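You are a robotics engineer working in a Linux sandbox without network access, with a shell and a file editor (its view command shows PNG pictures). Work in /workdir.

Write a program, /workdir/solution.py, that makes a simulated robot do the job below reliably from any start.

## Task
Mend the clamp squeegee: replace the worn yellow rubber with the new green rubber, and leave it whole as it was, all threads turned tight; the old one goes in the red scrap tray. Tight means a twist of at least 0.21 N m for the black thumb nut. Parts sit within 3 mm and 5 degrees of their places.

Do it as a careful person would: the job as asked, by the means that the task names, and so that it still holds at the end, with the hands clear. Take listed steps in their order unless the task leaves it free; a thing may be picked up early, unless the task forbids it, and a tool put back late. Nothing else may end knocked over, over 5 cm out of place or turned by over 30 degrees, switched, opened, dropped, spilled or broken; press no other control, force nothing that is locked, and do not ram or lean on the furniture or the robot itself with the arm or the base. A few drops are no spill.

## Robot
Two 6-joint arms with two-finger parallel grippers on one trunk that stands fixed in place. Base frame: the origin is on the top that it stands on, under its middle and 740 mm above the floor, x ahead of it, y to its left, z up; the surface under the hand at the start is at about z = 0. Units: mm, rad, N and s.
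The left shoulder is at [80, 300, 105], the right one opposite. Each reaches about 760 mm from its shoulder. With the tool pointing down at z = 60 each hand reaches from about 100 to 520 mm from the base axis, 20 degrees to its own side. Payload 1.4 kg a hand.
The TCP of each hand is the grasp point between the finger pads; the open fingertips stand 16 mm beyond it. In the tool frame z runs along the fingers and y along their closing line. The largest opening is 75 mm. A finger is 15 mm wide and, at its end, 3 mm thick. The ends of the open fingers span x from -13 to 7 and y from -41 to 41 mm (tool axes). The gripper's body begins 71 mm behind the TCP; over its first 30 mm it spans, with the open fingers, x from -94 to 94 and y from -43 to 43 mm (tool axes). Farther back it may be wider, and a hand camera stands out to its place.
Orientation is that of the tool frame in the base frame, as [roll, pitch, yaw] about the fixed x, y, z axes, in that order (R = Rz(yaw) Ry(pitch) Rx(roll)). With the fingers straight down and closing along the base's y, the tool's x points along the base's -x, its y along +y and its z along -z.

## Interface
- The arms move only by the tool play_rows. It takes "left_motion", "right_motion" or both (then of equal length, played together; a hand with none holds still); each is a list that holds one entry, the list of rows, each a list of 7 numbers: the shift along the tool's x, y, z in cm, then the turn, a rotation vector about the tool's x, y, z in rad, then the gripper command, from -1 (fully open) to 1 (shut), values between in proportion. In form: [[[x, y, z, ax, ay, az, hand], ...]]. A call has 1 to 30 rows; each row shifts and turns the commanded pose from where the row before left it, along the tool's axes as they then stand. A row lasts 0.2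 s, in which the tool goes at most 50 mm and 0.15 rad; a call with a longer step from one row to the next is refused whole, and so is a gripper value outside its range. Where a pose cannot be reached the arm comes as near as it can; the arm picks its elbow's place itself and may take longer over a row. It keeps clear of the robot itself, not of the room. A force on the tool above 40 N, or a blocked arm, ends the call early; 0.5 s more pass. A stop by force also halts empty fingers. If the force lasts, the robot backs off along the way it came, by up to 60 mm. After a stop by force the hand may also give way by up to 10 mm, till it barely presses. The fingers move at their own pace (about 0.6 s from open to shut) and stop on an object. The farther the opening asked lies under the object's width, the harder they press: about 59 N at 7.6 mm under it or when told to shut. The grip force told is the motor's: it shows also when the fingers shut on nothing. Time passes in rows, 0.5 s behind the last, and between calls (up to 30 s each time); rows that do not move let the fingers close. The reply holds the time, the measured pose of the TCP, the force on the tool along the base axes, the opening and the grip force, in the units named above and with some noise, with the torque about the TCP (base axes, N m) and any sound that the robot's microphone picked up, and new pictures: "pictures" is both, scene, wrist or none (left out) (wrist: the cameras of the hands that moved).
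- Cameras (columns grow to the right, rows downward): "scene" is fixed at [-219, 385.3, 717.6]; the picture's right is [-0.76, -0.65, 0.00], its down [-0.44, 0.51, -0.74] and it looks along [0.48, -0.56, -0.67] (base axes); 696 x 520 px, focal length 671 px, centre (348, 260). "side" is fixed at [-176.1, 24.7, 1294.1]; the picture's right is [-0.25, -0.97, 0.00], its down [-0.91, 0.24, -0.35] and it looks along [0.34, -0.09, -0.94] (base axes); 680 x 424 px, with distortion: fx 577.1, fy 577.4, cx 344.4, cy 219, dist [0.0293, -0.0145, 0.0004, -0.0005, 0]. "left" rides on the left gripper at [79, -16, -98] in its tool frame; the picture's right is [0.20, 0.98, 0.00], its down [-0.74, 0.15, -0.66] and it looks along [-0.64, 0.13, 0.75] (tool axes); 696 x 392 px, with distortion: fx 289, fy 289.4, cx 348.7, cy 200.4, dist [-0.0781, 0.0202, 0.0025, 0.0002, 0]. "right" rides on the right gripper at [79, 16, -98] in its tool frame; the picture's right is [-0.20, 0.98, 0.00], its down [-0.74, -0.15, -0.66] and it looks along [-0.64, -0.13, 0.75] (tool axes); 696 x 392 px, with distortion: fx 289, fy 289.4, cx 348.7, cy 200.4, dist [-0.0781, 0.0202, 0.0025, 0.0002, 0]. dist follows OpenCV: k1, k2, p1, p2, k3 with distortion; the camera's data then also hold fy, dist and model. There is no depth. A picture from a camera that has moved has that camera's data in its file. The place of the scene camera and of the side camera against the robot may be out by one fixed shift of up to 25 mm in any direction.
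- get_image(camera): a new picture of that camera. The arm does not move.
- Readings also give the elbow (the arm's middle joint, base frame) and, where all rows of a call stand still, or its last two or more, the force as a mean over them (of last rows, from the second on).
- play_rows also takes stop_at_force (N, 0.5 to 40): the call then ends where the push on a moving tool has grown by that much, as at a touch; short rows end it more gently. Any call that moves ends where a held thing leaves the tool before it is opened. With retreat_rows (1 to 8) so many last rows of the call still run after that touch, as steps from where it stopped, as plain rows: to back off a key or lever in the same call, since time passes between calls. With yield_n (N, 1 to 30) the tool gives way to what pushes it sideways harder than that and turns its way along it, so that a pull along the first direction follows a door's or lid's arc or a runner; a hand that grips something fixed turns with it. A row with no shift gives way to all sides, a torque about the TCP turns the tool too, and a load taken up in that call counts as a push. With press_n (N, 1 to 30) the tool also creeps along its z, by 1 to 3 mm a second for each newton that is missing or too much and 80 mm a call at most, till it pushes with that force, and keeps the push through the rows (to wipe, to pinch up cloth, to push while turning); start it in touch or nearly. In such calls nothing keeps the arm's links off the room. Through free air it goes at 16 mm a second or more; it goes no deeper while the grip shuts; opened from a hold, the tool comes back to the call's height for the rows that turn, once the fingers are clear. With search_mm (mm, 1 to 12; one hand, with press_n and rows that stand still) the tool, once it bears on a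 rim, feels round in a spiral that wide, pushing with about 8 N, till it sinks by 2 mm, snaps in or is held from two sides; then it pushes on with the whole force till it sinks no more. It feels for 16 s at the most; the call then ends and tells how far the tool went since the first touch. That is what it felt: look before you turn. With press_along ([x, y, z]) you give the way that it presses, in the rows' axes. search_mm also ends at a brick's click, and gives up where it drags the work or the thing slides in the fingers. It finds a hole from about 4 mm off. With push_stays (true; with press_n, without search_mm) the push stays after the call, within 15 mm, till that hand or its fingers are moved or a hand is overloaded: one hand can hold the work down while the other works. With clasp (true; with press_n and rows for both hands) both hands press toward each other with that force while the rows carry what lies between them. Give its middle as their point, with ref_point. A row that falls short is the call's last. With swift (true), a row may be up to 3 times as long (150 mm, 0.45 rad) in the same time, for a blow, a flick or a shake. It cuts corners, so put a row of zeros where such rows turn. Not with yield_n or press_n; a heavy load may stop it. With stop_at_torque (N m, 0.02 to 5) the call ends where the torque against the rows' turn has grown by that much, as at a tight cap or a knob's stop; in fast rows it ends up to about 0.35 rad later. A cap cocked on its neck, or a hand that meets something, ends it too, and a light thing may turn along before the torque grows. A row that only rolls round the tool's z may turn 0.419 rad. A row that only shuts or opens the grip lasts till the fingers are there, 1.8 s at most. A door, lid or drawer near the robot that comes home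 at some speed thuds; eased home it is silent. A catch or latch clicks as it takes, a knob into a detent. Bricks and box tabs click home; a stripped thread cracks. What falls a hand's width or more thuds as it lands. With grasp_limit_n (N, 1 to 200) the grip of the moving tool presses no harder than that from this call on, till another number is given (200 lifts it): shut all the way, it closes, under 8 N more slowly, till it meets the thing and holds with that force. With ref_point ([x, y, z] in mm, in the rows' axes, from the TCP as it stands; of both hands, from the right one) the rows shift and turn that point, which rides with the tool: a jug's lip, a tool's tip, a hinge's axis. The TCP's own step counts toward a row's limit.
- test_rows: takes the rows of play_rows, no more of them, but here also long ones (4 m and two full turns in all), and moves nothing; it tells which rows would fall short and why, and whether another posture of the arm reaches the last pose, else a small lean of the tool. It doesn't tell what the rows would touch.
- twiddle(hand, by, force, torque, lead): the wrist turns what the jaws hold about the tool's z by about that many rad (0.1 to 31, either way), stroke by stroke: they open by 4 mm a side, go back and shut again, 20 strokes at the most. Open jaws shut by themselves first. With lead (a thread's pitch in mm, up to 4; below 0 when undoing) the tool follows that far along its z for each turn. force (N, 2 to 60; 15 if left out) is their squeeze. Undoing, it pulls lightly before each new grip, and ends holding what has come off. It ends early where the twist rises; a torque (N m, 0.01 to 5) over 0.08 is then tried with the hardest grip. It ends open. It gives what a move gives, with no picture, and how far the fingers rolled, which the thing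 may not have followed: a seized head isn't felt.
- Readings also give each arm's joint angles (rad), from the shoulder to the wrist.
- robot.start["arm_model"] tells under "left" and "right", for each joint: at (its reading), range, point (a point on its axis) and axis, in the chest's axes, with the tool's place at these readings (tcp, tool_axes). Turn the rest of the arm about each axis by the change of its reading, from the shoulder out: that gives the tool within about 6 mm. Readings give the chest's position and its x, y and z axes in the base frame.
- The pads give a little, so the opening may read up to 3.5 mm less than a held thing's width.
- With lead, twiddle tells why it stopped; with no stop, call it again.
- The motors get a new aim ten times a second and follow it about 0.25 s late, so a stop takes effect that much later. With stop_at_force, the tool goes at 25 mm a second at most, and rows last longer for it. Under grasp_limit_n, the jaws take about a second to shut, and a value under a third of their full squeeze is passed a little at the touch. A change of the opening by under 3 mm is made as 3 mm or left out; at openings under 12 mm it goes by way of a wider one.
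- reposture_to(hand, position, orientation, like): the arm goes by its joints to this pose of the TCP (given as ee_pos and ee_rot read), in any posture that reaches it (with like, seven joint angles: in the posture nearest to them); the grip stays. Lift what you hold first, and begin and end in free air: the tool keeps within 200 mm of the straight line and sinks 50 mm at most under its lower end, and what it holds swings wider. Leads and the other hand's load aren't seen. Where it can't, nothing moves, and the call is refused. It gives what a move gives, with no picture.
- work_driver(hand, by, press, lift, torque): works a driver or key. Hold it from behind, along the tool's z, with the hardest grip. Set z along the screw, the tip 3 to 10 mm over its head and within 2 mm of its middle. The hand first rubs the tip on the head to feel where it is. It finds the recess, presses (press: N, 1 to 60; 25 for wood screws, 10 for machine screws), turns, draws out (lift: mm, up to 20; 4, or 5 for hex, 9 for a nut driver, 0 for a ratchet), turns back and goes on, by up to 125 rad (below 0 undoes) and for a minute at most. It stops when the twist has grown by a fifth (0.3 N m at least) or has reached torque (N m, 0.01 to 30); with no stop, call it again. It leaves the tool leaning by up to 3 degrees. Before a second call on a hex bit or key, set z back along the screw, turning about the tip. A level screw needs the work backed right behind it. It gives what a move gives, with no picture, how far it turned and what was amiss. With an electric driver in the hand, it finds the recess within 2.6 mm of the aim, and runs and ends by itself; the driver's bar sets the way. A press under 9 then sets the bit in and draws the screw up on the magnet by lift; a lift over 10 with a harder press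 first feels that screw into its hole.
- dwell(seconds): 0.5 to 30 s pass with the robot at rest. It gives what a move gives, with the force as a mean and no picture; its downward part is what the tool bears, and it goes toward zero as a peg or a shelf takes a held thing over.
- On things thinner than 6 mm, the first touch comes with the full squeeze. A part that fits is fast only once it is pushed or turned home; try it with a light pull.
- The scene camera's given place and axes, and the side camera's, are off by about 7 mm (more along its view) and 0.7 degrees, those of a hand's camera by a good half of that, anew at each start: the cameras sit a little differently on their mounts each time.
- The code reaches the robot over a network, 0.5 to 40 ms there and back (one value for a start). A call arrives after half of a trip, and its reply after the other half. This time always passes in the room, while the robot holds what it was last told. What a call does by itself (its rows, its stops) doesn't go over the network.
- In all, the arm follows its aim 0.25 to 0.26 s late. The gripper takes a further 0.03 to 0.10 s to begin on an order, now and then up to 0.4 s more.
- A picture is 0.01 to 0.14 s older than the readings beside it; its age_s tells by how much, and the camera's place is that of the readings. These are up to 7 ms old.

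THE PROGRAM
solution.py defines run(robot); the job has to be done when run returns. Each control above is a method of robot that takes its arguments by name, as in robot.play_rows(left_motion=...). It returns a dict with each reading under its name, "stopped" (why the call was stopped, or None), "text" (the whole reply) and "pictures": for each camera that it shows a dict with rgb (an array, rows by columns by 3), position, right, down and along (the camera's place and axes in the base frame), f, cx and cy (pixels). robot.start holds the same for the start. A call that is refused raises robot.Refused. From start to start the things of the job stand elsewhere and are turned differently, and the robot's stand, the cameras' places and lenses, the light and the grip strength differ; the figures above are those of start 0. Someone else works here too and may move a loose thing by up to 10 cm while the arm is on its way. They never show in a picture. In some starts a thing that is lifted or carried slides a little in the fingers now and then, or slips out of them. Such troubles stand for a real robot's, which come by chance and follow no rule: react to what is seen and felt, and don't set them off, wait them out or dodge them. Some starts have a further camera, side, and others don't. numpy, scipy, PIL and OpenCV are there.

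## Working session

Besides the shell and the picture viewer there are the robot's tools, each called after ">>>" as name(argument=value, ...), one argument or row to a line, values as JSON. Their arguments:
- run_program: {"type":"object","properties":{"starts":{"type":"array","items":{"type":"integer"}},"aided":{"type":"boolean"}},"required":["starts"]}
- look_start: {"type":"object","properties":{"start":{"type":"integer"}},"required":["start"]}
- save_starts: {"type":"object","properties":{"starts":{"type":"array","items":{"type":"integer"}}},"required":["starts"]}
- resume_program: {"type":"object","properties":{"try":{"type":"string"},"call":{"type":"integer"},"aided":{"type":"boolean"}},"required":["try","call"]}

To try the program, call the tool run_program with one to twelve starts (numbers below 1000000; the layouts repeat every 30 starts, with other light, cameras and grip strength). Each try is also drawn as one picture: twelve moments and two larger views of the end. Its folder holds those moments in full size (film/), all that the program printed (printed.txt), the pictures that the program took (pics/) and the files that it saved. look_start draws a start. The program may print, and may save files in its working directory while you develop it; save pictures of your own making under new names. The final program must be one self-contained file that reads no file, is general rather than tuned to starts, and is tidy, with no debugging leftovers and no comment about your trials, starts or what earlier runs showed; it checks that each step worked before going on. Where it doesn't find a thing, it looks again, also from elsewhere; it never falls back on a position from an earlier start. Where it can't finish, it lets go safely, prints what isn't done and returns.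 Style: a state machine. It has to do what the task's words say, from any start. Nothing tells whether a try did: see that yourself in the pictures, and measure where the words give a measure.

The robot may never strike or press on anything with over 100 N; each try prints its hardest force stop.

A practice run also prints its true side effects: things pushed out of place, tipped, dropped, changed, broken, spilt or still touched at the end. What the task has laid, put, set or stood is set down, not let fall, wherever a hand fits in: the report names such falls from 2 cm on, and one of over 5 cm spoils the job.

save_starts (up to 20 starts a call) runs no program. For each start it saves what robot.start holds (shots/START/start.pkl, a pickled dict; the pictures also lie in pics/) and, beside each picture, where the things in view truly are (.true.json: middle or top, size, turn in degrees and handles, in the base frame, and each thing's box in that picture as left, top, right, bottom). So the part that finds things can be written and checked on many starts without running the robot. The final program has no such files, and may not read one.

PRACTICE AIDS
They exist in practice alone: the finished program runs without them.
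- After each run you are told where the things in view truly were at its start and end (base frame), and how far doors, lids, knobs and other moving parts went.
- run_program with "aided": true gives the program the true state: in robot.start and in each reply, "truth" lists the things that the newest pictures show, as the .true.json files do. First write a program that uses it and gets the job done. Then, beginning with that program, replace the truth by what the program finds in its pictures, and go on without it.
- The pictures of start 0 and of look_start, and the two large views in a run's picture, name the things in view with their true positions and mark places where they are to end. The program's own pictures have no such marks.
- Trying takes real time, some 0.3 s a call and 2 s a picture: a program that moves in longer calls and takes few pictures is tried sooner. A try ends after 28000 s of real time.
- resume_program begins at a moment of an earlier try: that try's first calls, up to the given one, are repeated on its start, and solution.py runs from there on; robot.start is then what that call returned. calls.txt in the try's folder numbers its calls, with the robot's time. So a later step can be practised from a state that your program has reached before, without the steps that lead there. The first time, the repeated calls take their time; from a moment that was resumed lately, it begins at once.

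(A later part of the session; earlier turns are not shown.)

```bash
cd /workdir/dev && cat src/c_things.py src/d_arm.py
```

```text
# ---------------------------------------------------------------- the things of the job

BOARD_TOP, PLATE_TOP, RUBBER_TOP, BAR_TOP, STUD_TOP = 9.0, 17.0, 26.0, 38.0, 46.0
BOARD_SIZE = (-160, 120, -370, 370)
TRAY_FLOOR = 4.0
STUDS = (-60.0, 60.0)
HARDEST = 200            # as a limit on the squeeze: none
LEANS = (-0.83, 0.56)    # how far the hand can lean over the board, toward its camera and away from it
ENOUGH_POINTS = 24       # of an outline, to judge it by
FAIR, GOOD = 0.36, 0.7   # shares of an outline that a picture bears out


def shares(kinds, fitting):
    """For each kind of outline that shows, the share of its points that fit."""
    return {kind: fitting[kinds == kind].mean() for kind in set(kinds) if np.sum(kinds == kind) >= 8}


class Thing:
    """A rigid thing: its shapes, and its `marks` (a material and a face each) to find it by from afar."""
    middle, postures = at(), [at()]   # the postures are the ways it may be turned under a mark

    def __init__(self, name, pose, marks, shapes):
        self.name, self.pose, self.marks, self.shapes = name, pose, marks, shapes
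        self.corners = np.vstack([shape.vertices for shape in shapes])
        self.holder = None   # while an arm holds it, `pose` is given in that arm's tool frame
        self.match = 0.0     # how well the last picture bore out its outline, from 0 to 1
        self.lost = False    # whether it was missed where it should have shown
        self.alarms = []     # poses at which it was not seen well enough
        self.doubt = self.spread(1, 0, 0, 0.4)

    @property
    def seen(self):
        return self.match > FAIR

    def place(self):
        return self.holder.tool() @ self.pose if self.holder else self.pose

    def bottom(self):
        return apply(self.place(), self.corners)[:, 2].min()

    def resting(self, posture, x, y, floor):
        """Its pose when turned so, with its middle over that place on a floor of that height."""
        foot = np.r_[(posture @ self.middle)[:2, 3], apply(posture, self.corners)[:, 2].min()]
        return at(*[x, y, floor] - foot) @ posture

    def leeway(self, posture):
        """By how much it may differ from a guess in that posture: along the board, up, in tilt and in yaw."""
        return 6, 1, 0.3, 3

    def spread(self, *deviations):
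        return spread(self.place(), *deviations)

    def unsettle(self, *deviations):
        self.doubt = self.doubt + self.spread(*deviations)

    def distance(self, points):
        """How far each set of points stays from it; below zero, one is inside it or beneath it."""
        place = self.place()
        solids = [shape.walls[shape.walls[:, :3] @ place[2, :3] > -0.9] for shape in self.shapes if shape.solid]
        return np.min([(apply(inv(place), points) @ walls[:, :3].T + walls[:, 3]).max(-1).min(-1) for walls in solids], 0)

    def showing(self, eye, up):
        """The shapes whose outlines may show, given the eye and the way up in its own axes."""
        return [shape for shape in self.shapes if shape.inner]

    def judge(self, points, kinds, fitting):
        """Its ends or holes have to fit as well as its sides, or a shift along it would pass unnoticed."""
        fits = shares(np.where(abs(points[:, 1]) > self.corners[:, 1].max() - 4, 'end', kinds), fitting)
        along = [fits[kind] for kind in ('end', 'hole') if kind in fits] or [GOOD]
        return min(fits.get('side', 0), 0.7 * max(along) + 0.3 * min(along))


class Board(Thing):
    def __init__(self):
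        face = rectangle(*BOARD_SIZE, BOARD_TOP)
        cleats = [box(x0, x1, side * y0, side * y1, BOARD_TOP, 15) for side in (-1, 1)
                  for x0, x1, y0, y1 in ((-26.5, -16.5, 65, 95), (35, 85, 101.5, 111.5))]
        rests = [box(x - 4, x + 4, 305, 345, BOARD_TOP, PLATE_TOP) for x in (-60, 20)]
        super().__init__('board', at(), [('wood', face)],
                         [Shape(face, 'wood', 'mat', 0.4), *map(Shape, cleats + rests)])

    def spread(self, *deviations):
        """The board is the frame of all places, so there is no doubt about its own."""
        return super().spread(0, 0, 0, 0)

    def judge(self, points, kinds, fitting):
        return fitting.mean()


class Handle(Thing):
    def __init__(self):
        studs = [Shape(cylinder(0, y, PLATE_TOP, STUD_TOP, 2.8)) for y in STUDS]
        super().__init__('handle', at(), [('brown', rectangle(49, 90, -100, 100, 35))], [
            Shape(box(48.7, 89.6, -99.7, 99.7, 18.5, 38.4, 6.6), 'brown', '~brown', 1.2),
            Shape(rectangle(-15, 90, -100, 100, PLATE_TOP - 0.2), 'metal', '~metal'),
            Shape(box(-15, 90, -100, 100, BOARD_TOP, PLATE_TOP)), Shape(box(50, 91, -99, 99, 16, 25)), *studs])

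    def judge(self, points, kinds, fitting):
        """Its ends melt into the cleats that hold it."""
        return fitting.mean()


class Tray(Thing):
    def __init__(self):
        walls = [box(*extent, 0, 21.5) for side in (-1, 1)
                 for extent in ((side * 50, side * 54, -122, 122), (-52, 52, side * 120, side * 124))]
        super().__init__('scrap tray', at(-20, -270, BOARD_TOP, -np.pi / 2),
                         [('red', rectangle(-55, 55, -125, 125, 16))],
                         [Shape(box(-55.2, 55.2, -125.3, 125.3, 0, 22, 3.4), 'red', '~red', 1.4, hollow=True),
                          Shape(box(-52, 52, -122, 122, 1, TRAY_FLOOR)), *map(Shape, walls)])


class Part(Thing):
    """A thing to pick up; its origin is on its underside, in the middle between its holes.

    `grasp` is the tool's pose on it for fitting it, and `parking` where it is laid aside if there is room.
    """
    stud = 0.0   # where along the handle its origin belongs
    squeeze = HARDEST

    def span(self, grasp):
        """The opening that the fingers read when they hold it so."""
        raise NotImplementedError

    def grasps(self):
        """The ways to hold it as it lies, each with how far it falls short of the best."""
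        raise NotImplementedError

    def set_on(self, place):
        """The poses, best first, in which its holder may let go of it for it to end up on that place."""
        raise NotImplementedError

    def conform(self, opening):
        """Take the shape and the pose that it has between fingers this far apart."""

    def slides(self):
        """The poses to which it may have slid between the fingers."""
        shifts = [*map(at, (0, -7, 7, -16, 16, -26, 26)), at(z=6), *map(leaned, (-0.2, 0.2, -0.45, 0.45))]
        return [shift @ self.pose for shift in shifts]


class Strip(Part):
    """A flat strip with two holes. It may lie flat, lean on something or stand on a long edge."""
    holes = [(0, y, 0) for y in STUDS]
    PINCH = 8.0   # how far beyond the TCP the pads bear on it

    def __init__(self, name, pose, material, edges, thickness):
        self.material, self.thickness, self.breadth = material, thickness, edges[1] - edges[0]
        self.middle = at(np.mean(edges), 0, thickness / 2)
        super().__init__(name, pose, [(material, rectangle(*edges, -100, 100, thickness))], self.outlines(*edges))
        self.postures = [at(yaw=yaw) @ leaned(roll * DEG) for roll in (0, 30, -30, 60, -60, 89, -89)
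                         for yaw in ((0, np.pi) if sum(edges) else (0,))]

    def outlines(self, *edges):
        raise NotImplementedError

    def hole_outlines(self, material, noise):
        return [Shape(circle(0, y, z, 3.7)[::way], 'any', material, noise, 'hole')
                for y in STUDS for z, way in ((self.thickness, 1), (0, -1))]

    def leeway(self, posture):
        return 6, 8, 7, 3

    def span(self, grasp):
        return (self.thickness if abs(grasp[2, 1]) > 0.7 else self.breadth) - 1

    def grasps(self):
        """Grips across its edges or, where it is steep, across its faces, which square up to the pads."""
        roll, choices = np.arctan2(-self.pose[2, 0], self.pose[2, 2]), []
        by_edges = 0, self.grasp[2, 3] - self.thickness / 2, 0.78 * self.thickness / self.breadth
        by_faces = -np.copysign(np.pi / 2, roll), self.breadth / 2, 0.7
        for turn, reach, most_skew in (by_edges, by_faces):
            for skew in {np.clip(roll + turn, -lean, lean) - roll - turn for lean in (0.7, 0.5, 0.25, 0)}:
                pinch = self.middle @ leaned(turn) @ at(z=reach - self.PINCH) @ leaned(skew)
                choices += [(4 * abs(turn) + 6 * abs(skew) / most_skew + abs(y) / 15 + yaw / 9 + 1.5 * rise,
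                             pinch @ at(0, y - 5, self.PINCH + rise, np.pi / 2 + yaw) @ DOWN)
                            for y, yaw, rise in product(range(-60, 61, 15), (0, np.pi), (0, 2, 4)) if abs(skew) < most_skew]
        return choices

    def can_be_fitted_with(self, grasp):
        miss = to_twist(inv(self.grasp) @ grasp)
        return norm(miss[:3]) < 3 and norm(miss[3:]) < 0.15

    def is_held_by_faces(self):
        return abs(self.pose[1, 2]) > 0.7

    def slides(self):
        """Held by its faces, it is seen too nearly edge-on to tell a slide."""
        return [self.pose] if self.is_held_by_faces() else super().slides()

    def set_on(self, place):
        """Held by its faces, it is stood on its lower edge, leaning so that it falls flat."""
        if not self.is_held_by_faces():
            return [place]
        side = np.sign(self.pose[2, 0])
        edge = at(self.middle[0, 3] + side * self.breadth / 2)
        return [place @ edge @ leaned(side * (np.arctan2(self.breadth, self.thickness) - 0.28)) @ inv(edge)]

    def conform(self, opening):
        by_faces = opening < self.breadth - 6
        half = np.clip(np.inf if by_faces else opening + self.give, self.breadth - 4, self.breadth) / 2
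        self.shapes = self.outlines(self.middle[0, 3] - half, self.middle[0, 3] + half)
        if self.holder:
            across = self.pose[:3, 2 if by_faces else 0]
            turn = from_twist([0, 0, self.PINCH, *np.cross(across, [0, np.sign(across[1]), 0])])
            squared = turn @ at(z=-self.PINCH) @ self.pose
            self.pose = at(y=-(squared @ self.middle)[1, 3]) @ squared


class Rubber(Strip):
    grasp, squeeze, give = at(-10, -5, 16.5, np.pi / 2) @ DOWN, 20, 0.15
    parking = at(-100, 145, BOARD_TOP)

    def __init__(self, name, pose, colour):
        super().__init__(name, pose, colour, (-35, 15), 9)

    def outlines(self, *edges):
        colour = self.material
        return [Shape(box(*edges, -100, 100, 0, 9), colour, '~' + colour), *self.hole_outlines(colour, 0.8)]


class Bar(Strip):
    grasp, give = at(0, -5, 17.5, np.pi / 2) @ DOWN, 3.5
    parking = at(-20, -165, BOARD_TOP, -np.pi / 2)

    def __init__(self):
        super().__init__('clamp bar', at(z=RUBBER_TOP), 'metal', (-14, 14), 12)
        self.marks += [('greyish', rectangle(-14, 14, -100, 100, 12)), ('metal', rectangle(-6, 6, -100, 100, 28))]

    def outlines(self, *edges):
        flanks = [apply(self.middle @ leaned(side * np.pi / 2), rectangle(-6, 6, -100, 100, 13.8)) for side in (-1, 1)]
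        faces = [Shape(face, 'metal') for face in (rectangle(*edges, -100, 100, 11.8), *flanks)]
        return [Shape(box(*edges, -100, 100, 0, 12), 'any'), *faces, *self.hole_outlines('greyish', 0.5)]

    def showing(self, eye, up):
        """A face does not show while it mirrors the board, nor the whole body while that lies flat."""
        body, *faces = self.shapes
        bright = [face for face in faces if (2 * (face.normal @ eye) * face.normal - eye) @ up > 0]
        return bright + [body] * int(up[2] < np.cos(20 * DEG))


class Nut(Part):
    """A knurled disc on a narrow hub. It may lie upright, upside down, aslant or on its rim."""
    holes, middle, grasp = [(0, 0, 0)], at(z=10.2), at(-3.5, 0, 19.5) @ DOWN
    postures = [at(yaw=yaw * DEG) @ leaned(tilt * DEG) for tilt, step in ((0, 360), (180, 360), (90, 36), (40, 60), (140, 60))
                for yaw in range(0, 360, step)]

    def __init__(self, name, stud):
        marks = [(material, circle(0, 0, 12, 15)) for material in ('~wood', 'black')]
        super().__init__(name, at(0, stud, BAR_TOP), marks, [
            Shape(cylinder(0, 0, 4.7, 15.7, 13.7), 'any', 'lighter', 1.2),
            Shape(cylinder(0, 0, 0.2, 4.7, 7), 'any', 'lighter', 1.2, 'hub'),
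            Shape(circle(0, 0, 15.9, 13.5), 'dark', noise=0.8),
            Shape(circle(0, 0, 4.6, 13.5)[::-1], 'dark', noise=0.8),
            Shape(circle(0, 0, 16, 3.15), 'any', 'lighter', kind='hole'),
            Shape(circle(0, 0, 1.1, 3.15)[::-1], 'any', 'lighter', kind='hole', hollow=True)])
        self.stud, self.parking = stud, at(-70, stud / 2 - 15, BOARD_TOP)

    def leeway(self, posture):
        return 6, 2 + 3 * slant_of(posture), 1 + 10 * slant_of(posture), 15

    def span(self, grasp):
        return 26.8

    def judge(self, points, kinds, fitting):
        """Part of a nut's rim may melt into its shadow, but its hole or its hub always shows."""
        fits = shares(kinds, fitting)
        if 'hole' in fits:
            return min(fits['hole'], fitting.mean() + 0.1)
        return min(fits.get('hub', 0), fitting.mean())

    def grasps(self):
        """Grips across the rim. One that leans the way the nut is tipped leaves more room to right it."""
        middle, axis, choices = (self.pose @ self.middle)[:3, 3], self.pose[:3, 2], []
        for yaw in np.arctan2(axis[1], axis[0]) + np.arange(0, 360, 180 if norm(axis[:2]) > 0.25 else 15) * DEG:
            for lean in (-0.35, 0, 0.3, LEANS[1]):
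                lean_to_right = lean - tipped(at(yaw=-yaw) @ self.pose)
                left_over = abs(np.clip(lean_to_right, *LEANS) - lean_to_right)
                hold = at(*middle, yaw) @ leaned(lean) @ inv(self.middle) @ self.grasp
                choices += [(20 * left_over + 9 * abs(lean) + rise / 2, inv(self.pose) @ at(z=rise) @ hold)
                            for rise in (0, 2, 4, 6)]
        return choices

    def can_be_fitted_with(self, grasp):
        return tilt_of(grasp @ DOWN) < 8 * DEG

    def set_on(self, place):
        """It is set as nearly upright as the hand can lean."""
        lean = np.clip(-tipped(DOWN @ self.pose), *LEANS)
        yaws = self.holder.bearing(place) + np.linspace(-1.9, 1.9, 21)
        yaws = yaws[np.argsort(0.1 * abs(yaws - yaws.mean()) + abs(lean * np.cos(yaws)))]
        return [self.resting(at(yaw=yaw) @ leaned(lean) @ DOWN @ self.pose, *place[:3, 3]) for yaw in yaws]

# ---------------------------------------------------------------- the arms

class Chain:
    """The joints of one arm, as the robot describes them."""

    def __init__(self, model, chest):
        self.used = [i for i, axis in enumerate(model['axis']) if norm(axis) > 0.5]
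        self.home = np.array(model['at'])[self.used]
        self.low, self.high = np.array(model['range'])[self.used].T + [[0.03], [-0.03]]
        self.points = apply(chest, np.array(model['point'])[self.used])
        axes = np.array(model['axis'])[self.used] @ chest[:3, :3].T
        self.axes = unit(axes)
        tool_axes = Rotation.from_matrix(np.array(model['tool_axes']).T).as_matrix()
        self.tool = chest @ rigid(model['tcp'], tool_axes)

    def forward(self, joints, with_jacobian=False):
        pose, axes, points = np.eye(4), [], []
        for axis, point, turn in zip(self.axes, self.points, joints - self.home):
            axes.append(pose[:3, :3] @ axis)
            points.append(apply(pose, point))
            rotation = cv2.Rodrigues(axis * turn)[0]
            pose = pose @ rigid(point - rotation @ point, rotation)
        pose = pose @ self.tool
        if with_jacobian:
            return pose, np.c_[np.cross(axes, pose[:3, 3] - np.array(points)), axes].T
        return pose

    def inverse(self, goal, joints, offsets=0.0):
        """Joint readings for a pose; at a joint's limit the tool leans rather than miss the place."""
        weight = np.array([1, 1, 1, 40, 40, 40])
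        for _ in range(40):
            pose, jacobian = self.forward(joints + offsets, True)
            turn = Rotation.from_matrix(goal[:3, :3] @ pose[:3, :3].T).as_rotvec()
            error = np.r_[goal[:3, 3] - pose[:3, 3], turn] * weight
            free = np.ones(6, bool)
            for _ in range(2):
                part = jacobian * weight[:, None] * free
                step = np.linalg.solve(part.T @ part + 4 * np.eye(6), part.T @ error)
                free = ~(((joints <= self.low) & (step < 0)) | ((joints >= self.high) & (step > 0)))
            joints = np.clip(joints + step / max(1, abs(step).max() / 0.25), self.low, self.high)
            if abs(step).max() < 2e-5:
                break
        return joints


# The outline of the finger on the tool's +y side, y counted from its pad.
FINGER = np.array([[-43.1, 1.66, -27.35], [-7.1, -0.19, 13.56], [4.59, 0.32, 15.41],
                   [5.75, 2.74, 14.96], [5.95, 7.5, -12.71], [6.12, 25.0, -55.0]])
FINGER_ROOT = np.array([[7.0, 27.0, -58.0], [7.0, 28.0, -75.0], [-60.0, 0.0, -75.0]])
HAND_BODY = box(-94, 94, -43, 43, -150, -71)
FULL_OPENING = 75.0
SHIVER = np.array([1, 1, -1, 1, 1, 1])


def fingers(points, opening):
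    """Points of one finger, placed on both."""
    return [(points + [0, opening / 2, 0]) * [1, side, 1] for side in (-1, 1)]


def hand_points(opening):
    """Points on the edges of the fingers and on the camera, which are what may run into things."""
    edge = np.vstack([[-92, 0, -52], FINGER[0], [-11, 0, 16], [6, 0, 16], FINGER[3:]])
    camera = [(x, y, z) for x, z in ((88, -93), (102, -107)) for y in range(-30, 31, 10)]
    return np.vstack([*fingers(np.vstack(np.linspace(edge[:-1], edge[1:], 10)), opening), camera])


class Arm:
    """One arm: where its tool truly is on the board, and how to bring it somewhere else.

    `errors` holds the six joints' offsets from their readings, then the board's x, y, z and yaw
    in the base frame. `lag` is how far each joint's command is ahead of the joint by friction.
    """
    ERROR_START = np.r_[np.full(6, 2.5 * DEG), 20, 20, 1.5, 2 * DEG]
    ERROR_DRIFT = np.r_[np.array([0.2, 0.1, 0.1, 0.12, 0.15, 0.1]) * DEG, 0.1, 0.1, 0.1, 0]

    def __init__(self, robot, side):
        self.robot, self.side = robot, side
        start = robot.start
        self.chain = Chain(start['arm_model'][side], rigid(start['chest position'], np.array(start['chest axes']).T))
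        self.assume_board(at())
        self.friction = np.array([0.25, 0.55, 0.47, 0.3, 0.32, 0.38]) * DEG
        self.lag, self.unsure = np.zeros(6), 30.0
        self.opening = FULL_OPENING
        self.note(start)
        self.command = self.plan = self.rest = self.sighted_at = self.joints
        self.load = None
        self.mount = inv(self.chain.forward(self.joints)) @ View(start['pictures'][side]).told_pose

    def note(self, reply):
        """Take in the readings of a reply."""
        def reading(name):
            return np.array(reply[f'{self.side}_{name}'])
        pose = rigid(reading('ee_pos'), Rotation.from_euler('xyz', reading('ee_rot')).as_matrix())
        self.joints = self.chain.inverse(pose, reading('joint angles')[self.chain.used])
        self.width, self.force, self.twist = float(reading('grip_width')), reading('ft_force'), reading('moment')[2]
        self.reply = reply
        return reply

    def tool(self, errors=None, joints=None):
        errors = self.errors if errors is None else errors
        joints = self.joints if joints is None else joints
        return inv(at(*errors[6:])) @ self.chain.forward(joints + errors[:6])

    def camera(self):
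        return self.tool() @ self.mount

    def joints_for(self, pose, near):
        return self.chain.inverse(at(*self.errors[6:]) @ pose, near, self.errors[:6])

    def aim(self):
        return self.tool(joints=self.plan)

    def assume_board(self, pose):
        self.errors = np.r_[np.zeros(6), pose[:3, 3], yaw_of(pose)]
        self.doubt = np.diag(self.ERROR_START ** 2)

    def grown_doubt(self):
        """The covariance of `errors`, which grows with the way gone since the last picture."""
        way = norm((self.joints - self.sighted_at) * [1, 1, 1, 1, 1, 0.3])
        return self.doubt + np.diag(np.square(self.ERROR_DRIFT * (0.7 + min(way, 2))))

    def is_out(self):
        return abs(self.plan - self.rest).max() > 0.15

    def grips(self):
        return -4.5 < self.width - self.load.span(inv(self.load.pose)) < 14

    def way_to(self, pose):
        """From the arm's foot to a place, as seen from above."""
        return pose[:2, 3] - apply(inv(at(*self.errors[6:])), self.chain.points[0])[:2]

    def is_handy(self, pose):
        return 150 < norm(self.way_to(pose)) < 440

    def bearing(self, pose):
        """The direction on the board from the arm's foot to a place: the middle of the wrist's range."""
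        return np.arctan2(*self.way_to(pose)[::-1])

    def heading(self, pose):
        """A tool pose's yaw, counted so that it does not jump within the wrist's range."""
        return self.bearing(pose) + wrap(yaw_of(pose @ DOWN) - self.bearing(pose))

    def between(self, start, goal, step, turn):
        """Tool poses on the straight way from `start` to `goal`, at most that far apart."""
        ends = [np.r_[pose[:3, 3], self.heading(pose), to_twist(at(yaw=-self.heading(pose)) @ pose @ DOWN)[3:]]
                for pose in (start, goal)]
        way = ends[1] - ends[0]
        count = int(np.ceil(max(1, norm(way[:3]) / step, norm(way[3:]) / turn)))
        return [at(*row[:4]) @ from_twist([0, 0, 0, *row[4:]]) @ DOWN for row in np.linspace(*ends, count + 1)[1:]]

    def reaches(self, pose, lean=1.5 * DEG):
        """Whether the tool gets there, leaning by no more than that.

        It has to stay clear of the arm's own foot, of the other arm and of the leaflet that leans behind the board.
        """
        if norm(self.way_to(pose)) < 140 or (apply(pose, HAND_BODY) @ [1, 0, -0.85]).max() > 135:
            return False
        near = np.r_[self.bearing(pose) + self.errors[9], self.rest[1:]]
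        joints = self.joints_for(pose, near)
        miss = to_twist(inv(pose) @ self.tool(joints=joints))
        sideways = abs(self.chain.forward(joints)[1, 3] - self.chain.points[0, 1])
        return bool(norm(miss[:3]) < 3 and norm(miss[3:]) < lean and sideways < 460)

    def reaches_with_load(self, goal):
        return self.reaches(goal @ inv(self.load.pose))

    def overhang(self, goal):
        """How far the fingertips stand out below the load when that is at its goal."""
        hand = apply(goal @ inv(self.load.pose), hand_points(self.width))
        return max(0.0, apply(goal, self.load.corners)[:, 2].min() - hand[:, 2].min())

    def view(self):
        """The hand camera's picture, with the fingers masked."""
        if self.side not in self.reply['pictures']:
            self.reply = dict(self.reply, pictures=self.robot.get_image(camera=self.side)['pictures'])
        view = View(self.reply['pictures'][self.side])
        body = np.array([[7, -70, -66], [7, 0, -66], [7, 70, -66], [7, 70, -95], [7, -70, -95]])
        for outline in [*fingers(np.vstack([FINGER, FINGER_ROOT]), self.width), body]:
            corners = view.project(apply(inv(self.mount), outline)).round().astype(np.int32)
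            cv2.fillPoly(view.hidden, [corners], 255)
        view.hidden = cv2.dilate(view.hidden, np.ones((5, 5), np.uint8))
        return view

    def calibrate_mount(self):
        """Find how the camera sits on the hand from the outline of the fingers."""
        view = self.view()
        view.hidden[:] = 0
        counts = [20, 5, 2, 10, 20]
        piece = np.repeat(np.arange(5), counts)
        share = np.concatenate([np.arange(1, n + 1) / (n + 1) for n in counts])[:, None]
        points, ahead = [np.vstack(fingers(FINGER[piece] + part * np.diff(FINGER, axis=0)[piece], self.width))
                         for part in (share, share + 0.01)]
        sides = np.repeat([-1, 1], len(piece))[:, None]
        scale = np.array([3, 3, 3, 0.003, 0.003, 0.003])
        told = inv(self.chain.forward(self.joints)) @ view.told_pose

        def pixels(shift, which=points):
            return view.project(apply(inv(told @ from_twist(shift * scale)), which))

        shift = np.zeros(6)
        for window in (28, 16, 8, 4, 3):
            normals = unit(pixels(shift, ahead) - pixels(shift))[:, ::-1] * [1, -1] * sides
            offsets, quality, _ = view.find_edges(pixels(shift), normals, 'black', '~black', window)
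            found = pixels(shift) + offsets[:, None] * normals
            for _ in range(4):
                misses = ((pixels(shift) - found) * normals).sum(1)
                slopes = np.array([((pixels(shift + nudge) - pixels(shift)) * normals).sum(1) * 1e3
                                   for nudge in 1e-3 * np.eye(6)])
                weighted = slopes * 2 * (quality > 0.3) / (1 + (4 * misses / window) ** 2) ** 2
                shift = shift - np.linalg.solve(weighted @ slopes.T + np.eye(6), weighted @ misses + shift)
        self.mount = told @ from_twist(shift * scale)
        return np.mean((quality > 0.3) & (abs(misses) < 0.8))

    def play(self, commands, opening=None, rest=1, look=False, **options):
        """Send the joints through `commands`; returns why the robot stopped early, if it did."""
        self.opening = self.opening if opening is None else opening
        grip = float(np.clip(1 - 2 * self.opening / FULL_OPENING, -1, 1))
        poses = [self.chain.forward(self.command)]
        for last, joints in zip([self.command, *commands], commands):
            twist = to_twist(inv(poses[-1]) @ self.chain.forward(joints)) / (3 if options.get('swift') else 1)
            count = 1 + int(max(norm(twist[:3]) / 46, norm(twist[3:]) / 0.14))
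            poses += map(self.chain.forward, np.linspace(last, joints, count + 1)[1:])
        steps = [to_twist(inv(a) @ b) for a, b in zip(poses, poses[1:])] + [np.zeros(6)] * rest
        rows = [[*(step * [.1, .1, .1, 1, 1, 1]).tolist(), grip] for step in steps]
        self.command = commands[-1] if len(commands) else self.command
        for first in range(0, len(rows), 30):
            pictures = 'wrist' if look and first + 30 >= len(rows) else 'none'
            motion = {f'{self.side}_motion': [rows[first:first + 30]]}
            reply = self.note(self.robot.play_rows(**motion, pictures=pictures, **options))
            if reply['stopped'] or 'out of reach' in reply['text']:
                return reply['stopped'] or 'fell short of its aim'
        return None

    def route(self, goals, step, turn):
        """Commands along straight lines through the goals, ahead by what friction holds back."""
        commands = []
        for start, goal in zip([self.aim(), *goals], goals):
            for pose in self.between(start, goal, step, turn):
                joints = self.joints_for(pose, self.plan)
                self.lag = np.clip(self.lag + 3 * (joints - self.plan), -self.friction, self.friction)
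                self.plan = joints
                commands.append(joints + self.lag)
        return commands

    def resync(self, scatter=6.0):
        """In free air, learn from where the joints came to rest where the command stands."""
        share = self.unsure / (self.unsure + scatter)
        self.plan = self.plan + share * (self.joints - self.plan)
        self.command = self.plan + self.lag
        self.unsure *= 1 - share

    def move(self, *goals, step=25.0, turn=0.11, settle=False, free=True, **options):
        """Go through the goals. To settle, a fading shiver then frees the joints of their friction."""
        before = self.plan
        commands = self.route(goals, step, turn)
        self.unsure += 0.2 + 15 * np.sum((self.plan - before)[:5] ** 2)
        if settle:
            commands += [self.plan + (-1) ** k * size * self.friction * SHIVER
                         for k, size in enumerate(np.linspace(2.6, 0, 10))]
            self.lag = np.zeros(6)
        stopped = self.play(commands, **options)
        if stopped:   # the robot's command now stands where the joints do
            self.command = self.plan = self.joints
            self.lag, self.unsure = np.zeros(6), 100.0
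            if 'stop_at_torque' not in options:
                raise Setback(f'the {self.side} arm {stopped}')
        elif free:
            self.resync(1.0 if settle else 6.0)
        return stopped

    def grip(self, opening, **options):
        self.move(opening=opening, free=False, **options)
```

```bash
cd /workdir/dev && cat src/e_scene.py
```

```text
# ---------------------------------------------------------------- what the cameras tell

NARROW, WIDE, WIDEST = (8, 4, 2.5), (20, 12, 6, 3, 2.5), (40, 30, 20, 12, 8, 4, 2.5)   # search windows, pixels
SEARCH_AREA = (-230, 150, -440, 440)
Edges = namedtuple('Edges', 'points pixels normals weights contrast noise kinds')


def spot(sights, marks, area, yaws, cell, count=1):
    """The likeliest poses of a pattern of marks within an area, in the frame of the cameras' poses.

    The pictures are laid flat at each mark's height, and the pattern is tried at every place and yaw.
    """
    reach = int(max(norm(np.array(face)[:, :2]).max() for _, face in marks) / cell) + 8
    xs, ys = [np.arange(low - reach * cell, high + reach * cell, cell) for low, high in (area[:2], area[2:])]
    ground = np.dstack(np.meshgrid(xs, ys))
    plans = []
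    for material, face in marks:
        votes, voters = 0, 0
        for view, camera in sights:
            points = apply(inv(camera), np.insert(ground, 2, face[0][2], axis=2))
            pixels = view.project(points)
            shown = view.sees(pixels) & (points[..., 2] > 20)
            votes += shown * (1.3 * looks_like(view.colours(pixels), material, view.level) - 0.3)
            voters += shown
        plans.append(np.float32(votes / np.maximum(voters, 1)))
    best, best_yaw = -np.inf, 0
    for yaw in yaws:
        score = 0
        for plan, (_, face) in zip(plans, marks):
            stencil = np.zeros((2 * reach + 1,) * 2, np.float32)
            cv2.fillPoly(stencil, [np.int32(16 * (apply(at(yaw=yaw), face)[:, :2] / cell + reach))], 1, shift=4)
            rim = cv2.dilate(stencil, np.ones((9, 9), np.uint8)) - stencil
            score += cv2.matchTemplate(plan, stencil - 0.6 * rim, cv2.TM_CCORR) / stencil.sum() / len(marks)
        best, best_yaw = np.maximum(best, score), np.where(score > best, yaw, best_yaw)
    found = []
    for _ in range(count):
        row, column = np.unravel_index(np.argmax(best), best.shape)
        if best[row, column] > 0.1:
            found.append(at(xs[column + reach], ys[row + reach], 0, best_yaw[row, column]))
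        cv2.circle(best, (int(column), int(row)), int(18 / cell), -1, -1)
    return found


def footprint(points, margin):
    hull = cv2.convexHull(np.float32(points[:, :2]))
    return cv2.convexHull(np.float32(hull + circle(0, 0, 0, margin)[::3, :2]).reshape(-1, 2))


class Scene:
    """The things on the board, and where they are thought to be."""

    def __init__(self):
        self.board, self.handle, self.tray, self.bar = Board(), Handle(), Tray(), Bar()
        self.old = Rubber('worn rubber', at(z=PLATE_TOP), 'yellow')
        self.new = Rubber('new rubber', at(-20, 335, PLATE_TOP, np.pi / 2), 'green')
        self.nuts = [Nut('right nut', STUDS[0]), Nut('left nut', STUDS[1])]
        self.things = [self.board, self.handle, self.tray, self.old, self.new, self.bar, *self.nuts]

    def on_studs(self, part):
        holes = apply(inv(self.handle.pose) @ part.place(), part.holes)
        near = np.hypot(holes[:, 0], abs(holes[:, 1]) - STUDS[1]) < 4.5
        return bool(near.all() and holes[:, 2].max() < STUD_TOP - 0.5)

    def riders(self):
        """The parts that go wherever the handle goes."""
        return [part for part in self.things if isinstance(part, Part) and not part.holder and self.on_studs(part)]

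    def jostle(self):
        """Allow for the squeegee's play between its cleats after it was touched."""
        self.handle.unsettle(1.2, 0, 0, 0.6)
        for part in self.riders():
            part.unsettle(0.25, 0, 0, 0.15)

    def floor(self, part, points, margin):
        """The height of the highest thing but `part` within `margin` of the points, as seen from above."""
        outline = footprint(points, margin)
        bodies = [apply(thing.place(), shape.vertices) for thing in self.things if thing is not part
                  for shape in thing.shapes if not shape.hollow]
        return max([0.0] + [body[:, 2].max() for body in bodies
                            if cv2.intersectConvexConvex(outline, cv2.convexHull(np.float32(body[:, :2])))[0] > 0])

    def room(self, part, points):
        return np.min([thing.distance(points) for thing in self.things if thing is not part], axis=0)

    def find_edges(self, view, thing, poses, window):
        """A thing's visible outline points, and the edges that the picture has near them."""
        pieces = [Edges(np.zeros((0, 3)), np.zeros((0, 2)), np.zeros((0, 2)), [], [], [], np.zeros(0, str))]
        for shape in thing.showing(inv(poses[thing])[:3, 3], (inv(poses[thing]) @ poses[self.board])[:3, 2]):
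            points, pixels, normals = shape.outline(view, poses[thing])
            if not len(points):
                continue
            shown = view.sees(pixels[None])[0]
            for other, pose in poses.items():
                eye, targets = inv(pose)[:3, 3], apply(inv(pose) @ poses[thing], points)
                if other is thing and shape.solid and shape.inner == 'any':   # no edge shows against more of the same
                    targets = 2 * targets - eye
                for cover in other.shapes:
                    if cover.solid and cover is not shape and not (shape.hollow and other is thing):
                        shown &= ~cover.covers(eye, targets, -0.4 if other is thing else 0.6)
            if shown.any():
                points, pixels, normals = points[shown], pixels[shown], normals[shown]
                offsets, quality, contrast = view.find_edges(pixels, normals, shape.inner, shape.outer, window)
                weights = quality * (quality > 0.2) / shape.noise ** 2
                pieces.append(Edges(points, pixels + offsets[:, None] * normals, normals, weights, contrast,
                                    [shape.noise] * len(points), [shape.kind] * len(points)))
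        return Edges(*map(np.concatenate, zip(*pieces)))


def misfit(view, edges, pose):
    """By how many pixels the points miss their edges, and how that varies with a twist in the camera's axes."""
    seen = apply(pose, edges.points)
    miss, *nudged = [((view.project(seen + nudge) - edges.pixels) * edges.normals).sum(1)
                     for nudge in (0, *1e-3 * np.eye(3))]
    pull = (np.array(nudged) - miss).T * 1e3
    return miss, np.c_[pull, np.cross(seen, pull)]


class Fit:
    """The `change` of some unknowns that lays outlines best on edges; `root` is a root of their covariance."""

    def __init__(self, root, windows):
        state = np.zeros(len(root))
        for window in windows:
            self.edges = self.measure(root @ state, window)
            trust = 0.15 * np.concatenate([edges.weights for edges in self.edges])
            for tolerance in (window / 2, window / 4, window / 5):
                miss, slopes = map(np.concatenate, zip(*self.linearise(root @ state)))
                slopes = slopes @ root
                weighted = slopes.T * trust / (1 + (miss / max(tolerance, 0.7)) ** 2) ** 2
                information = weighted @ slopes + np.eye(len(root))
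                state = state - np.linalg.solve(information, weighted @ miss + state)
        self.change, self.doubt, self.strain = root @ state, root @ np.linalg.solve(information, root.T), state @ state
        self.fitting = [(abs(miss) < 0.5 + 1.5 * edges.noise) & (edges.weights > 0)
                        for edges, (miss, _) in zip(self.edges, self.linearise(self.change))]

    def measure(self, change, window):
        """The edges near each outline."""
        raise NotImplementedError

    def linearise(self, change):
        """For each outline, by how many pixels its points miss their edges and how that varies with `change`."""
        raise NotImplementedError


class Update(Fit):
    """The arm's errors and all things' poses, fitted to one picture of its hand camera."""

    def __init__(self, scene, arm, view, windows):
        self.scene, self.arm, self.view, self.riders = scene, arm, view, scene.riders()
        self.blocks = {thing: slice(10 + 6 * k, 16 + 6 * k) for k, thing in enumerate(scene.things)}
        doubts = [arm.grown_doubt(), *(thing.doubt for thing in scene.things)]
        super().__init__(block_diag(*map(np.linalg.cholesky, doubts)), windows)
        self.matches = {thing: thing.judge(edges.points, edges.kinds, fitting) if len(fitting) >= ENOUGH_POINTS else 0.0
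                        for thing, edges, fitting in zip(scene.things, self.edges, self.fitting)}
        self.missed = [thing for thing, fitting in zip(scene.things, self.fitting)
                       if len(fitting) >= 2 * ENOUGH_POINTS and fitting.mean() < 0.3]
        self.merit = sum(map(sum, self.fitting)) - self.strain

    @classmethod
    def best(cls, scene, arm, view):
        return max((cls(scene, arm, view, windows) for windows in (NARROW, WIDE)), key=lambda fit: fit.merit)

    def camera(self, change):
        return self.arm.tool(self.arm.errors + change[:10]) @ self.arm.mount

    def poses(self, change):
        poses = {thing: thing.pose @ from_twist(change[block]) for thing, block in self.blocks.items()}
        shift = poses[self.scene.handle] @ inv(self.scene.handle.pose)
        return {thing: shift @ pose if thing in self.riders else pose for thing, pose in poses.items()}

    def in_camera(self, change):
        camera = self.camera(change)
        return {thing: inv(self.arm.mount if thing.holder else camera) @ pose
                for thing, pose in self.poses(change).items()}

    def measure(self, change, window):
        poses = self.in_camera(change)
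        return [self.scene.find_edges(self.view, thing, poses, window) for thing in self.scene.things]

    def linearise(self, change):
        camera, poses = self.camera(change), self.in_camera(change)
        motion = np.array([to_twist(inv(camera) @ self.camera(change[:10] + nudge)) for nudge in 1e-5 * np.eye(10)]) * 1e5
        for thing, edges in zip(self.scene.things, self.edges):
            miss, slope = misfit(self.view, edges, poses[thing])
            slopes = np.zeros((len(miss), len(change)))
            for body in (thing, self.scene.handle) if thing in self.riders else (thing,):
                slopes[:, self.blocks[body]] = slope @ adjoint(poses[body])
            if not thing.holder:
                slopes[:, :10] = -slope @ motion.T
            yield miss, slopes

    def accept(self):
        for thing, match in self.matches.items():
            thing.match, thing.lost = match, match <= FAIR and (thing.lost or thing in self.missed)
        seen = [thing for thing in self.scene.things if thing.seen]
        if any(not thing.holder for thing in seen):
            self.arm.errors, self.arm.doubt = self.arm.errors + self.change[:10], self.doubt[:10, :10]
            self.arm.sighted_at = self.arm.joints
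        if any(thing in self.riders for thing in seen):
            seen.append(self.scene.handle)
        for thing, block in self.blocks.items():
            if thing in seen:
                thing.doubt = self.doubt[block, block]
            else:
                self.change[block] = 0
        for thing, pose in self.poses(self.change).items():
            thing.pose = from_twist(to_twist(pose))


class Trial(Fit):
    """One thing's pose, fitted from a guess to `sights`: pictures with the poses of their cameras."""

    def __init__(self, scene, sights, thing, guess, deviations, windows=WIDE):
        self.scene, self.sights, self.thing, self.guess, self.deviations = scene, sights, thing, guess, deviations
        super().__init__(np.linalg.cholesky(spread(guess, *deviations)), windows)
        self.place = guess @ from_twist(self.change)
        self.matches = [thing.judge(edges.points, edges.kinds, fitting)
                        for edges, fitting in zip(self.edges, self.fitting) if len(fitting) >= ENOUGH_POINTS]
        self.match = np.mean(self.matches or [0])
        if isinstance(thing, Part):   # it cannot be sunk into the handle, however well it fits there
            body = np.vstack(np.linspace(thing.corners, thing.corners * [1, -1, 1], 5))
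            self.match *= ramp(scene.handle.distance(apply(self.place, body)), -9, -3.5)
        clearness = [edges.contrast @ fitting / (len(fitting) + ENOUGH_POINTS)
                     for edges, fitting in zip(self.edges, self.fitting)]
        self.merit = np.mean(clearness) * (self.match + 0.1) ** 2 * (0.87 if slant_of(self.place) > 0.2 else 1)

    def edges_at(self, place, window):
        scene, thing = self.scene, self.thing
        places = {other: place if other is thing else other.place() for other in scene.things}
        return [scene.find_edges(view, thing, {other: inv(camera) @ pose for other, pose in places.items()}, window)
                for view, camera in self.sights]

    def measure(self, change, window):
        return self.edges_at(self.guess @ from_twist(change), window)

    def linearise(self, change):
        for (view, camera), edges in zip(self.sights, self.edges):
            pose = inv(camera) @ self.guess @ from_twist(change)
            miss, slope = misfit(view, edges, pose)
            yield miss, slope @ adjoint(pose)

    def nudged(self):
        """The trial anew, after a shift by a few millimetres to where most of the outline lies on edges."""
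        guess = max((at(x, y) @ self.place for x, y in product(np.linspace(-6, 6, 9), repeat=2)),
                    key=lambda place: sum(edges.contrast.sum() for edges in self.edges_at(place, 2)))
        return Trial(self.scene, self.sights, self.thing, guess, self.deviations, NARROW[1:])

    def accept(self):
        thing = self.thing
        thing.pose = from_twist(to_twist(inv(thing.holder.tool()) @ self.place if thing.holder else self.place))
        thing.doubt, thing.match, thing.lost = self.doubt, self.match, False


def best_first(trials):
    """The trials, best first, with the most promising also tried nudged."""
    ranked = sorted(trials, key=lambda trial: -trial.merit)
    if ranked[0].match < 0.9:
        ranked += [trial.nudged() for trial in ranked[:6]]
    return sorted(ranked, key=lambda trial: -trial.merit)


def leading_places(trials):
    places = [trial.place for trial in trials[:30]]
    return [place for k, place in enumerate(places) if not count_near(place, places[:k])][:10]


class Search:
    """The hunt for a thing, in every posture and all over the board, through one picture after the other."""

    def __init__(self, scene, thing):
        self.scene, self.thing = scene, thing
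        self.sights, self.leads, self.best = [], [thing.pose], None

    def guesses(self):
        """Poses in which it would rest under the patches that look like it in the latest picture."""
        thing, is_nut = self.thing, isinstance(self.thing, Nut)
        yaws = [0] if is_nut else np.arctan2(-thing.pose[0, 1], thing.pose[1, 1]) + np.arange(-90, 90, 3) * DEG
        tried = [(nut.place() @ nut.middle, 20) for nut in self.scene.nuts if is_nut and nut is not thing and not nut.lost]
        for height, mark in product((BOARD_TOP, BAR_TOP), thing.marks):
            sights = [(view, at(z=-height) @ camera) for view, camera in self.sights[-1:]]
            for place in spot(sights, [mark], SEARCH_AREA, yaws, 3.0, count=4):
                if all(norm((place - other)[:2, 3]) > radius for other, radius in tried):
                    tried.append((place, 5))
                    floor = self.scene.floor(thing, apply(place, np.array(mark[1]) * 0.4), 1)
                    floor = min(floor, STUD_TOP - 3) if isinstance(thing, Part) else BOARD_TOP
                    for posture in thing.postures:
                        yield thing.resting(place @ posture, *(place @ thing.middle)[:2, 3], floor)

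    def fit(self, sights, guesses):
        return best_first(Trial(self.scene, sights, self.thing, guess, self.thing.leeway(guess)) for guess in guesses)

    def add(self, view, camera):
        """Take in one more picture; returns the trial that fits the last three best."""
        view.hide_beyond(camera, SEARCH_AREA)
        self.sights.append((view, camera))
        trials = self.fit(self.sights[-1:], [*self.leads, *self.guesses()])
        if len(self.sights) > 1:
            trials = self.fit(self.sights[-3:], self.leads + leading_places(trials))
        self.leads, self.best = leading_places(trials), trials[0]
        return self.best

    def is_over(self):
        """Two pictures have to agree; the longer it takes, the poorer a match will do."""
        return len(self.best.matches) > 1 and self.best.match > max(0.55, 0.78 - 0.02 * len(self.sights))
```

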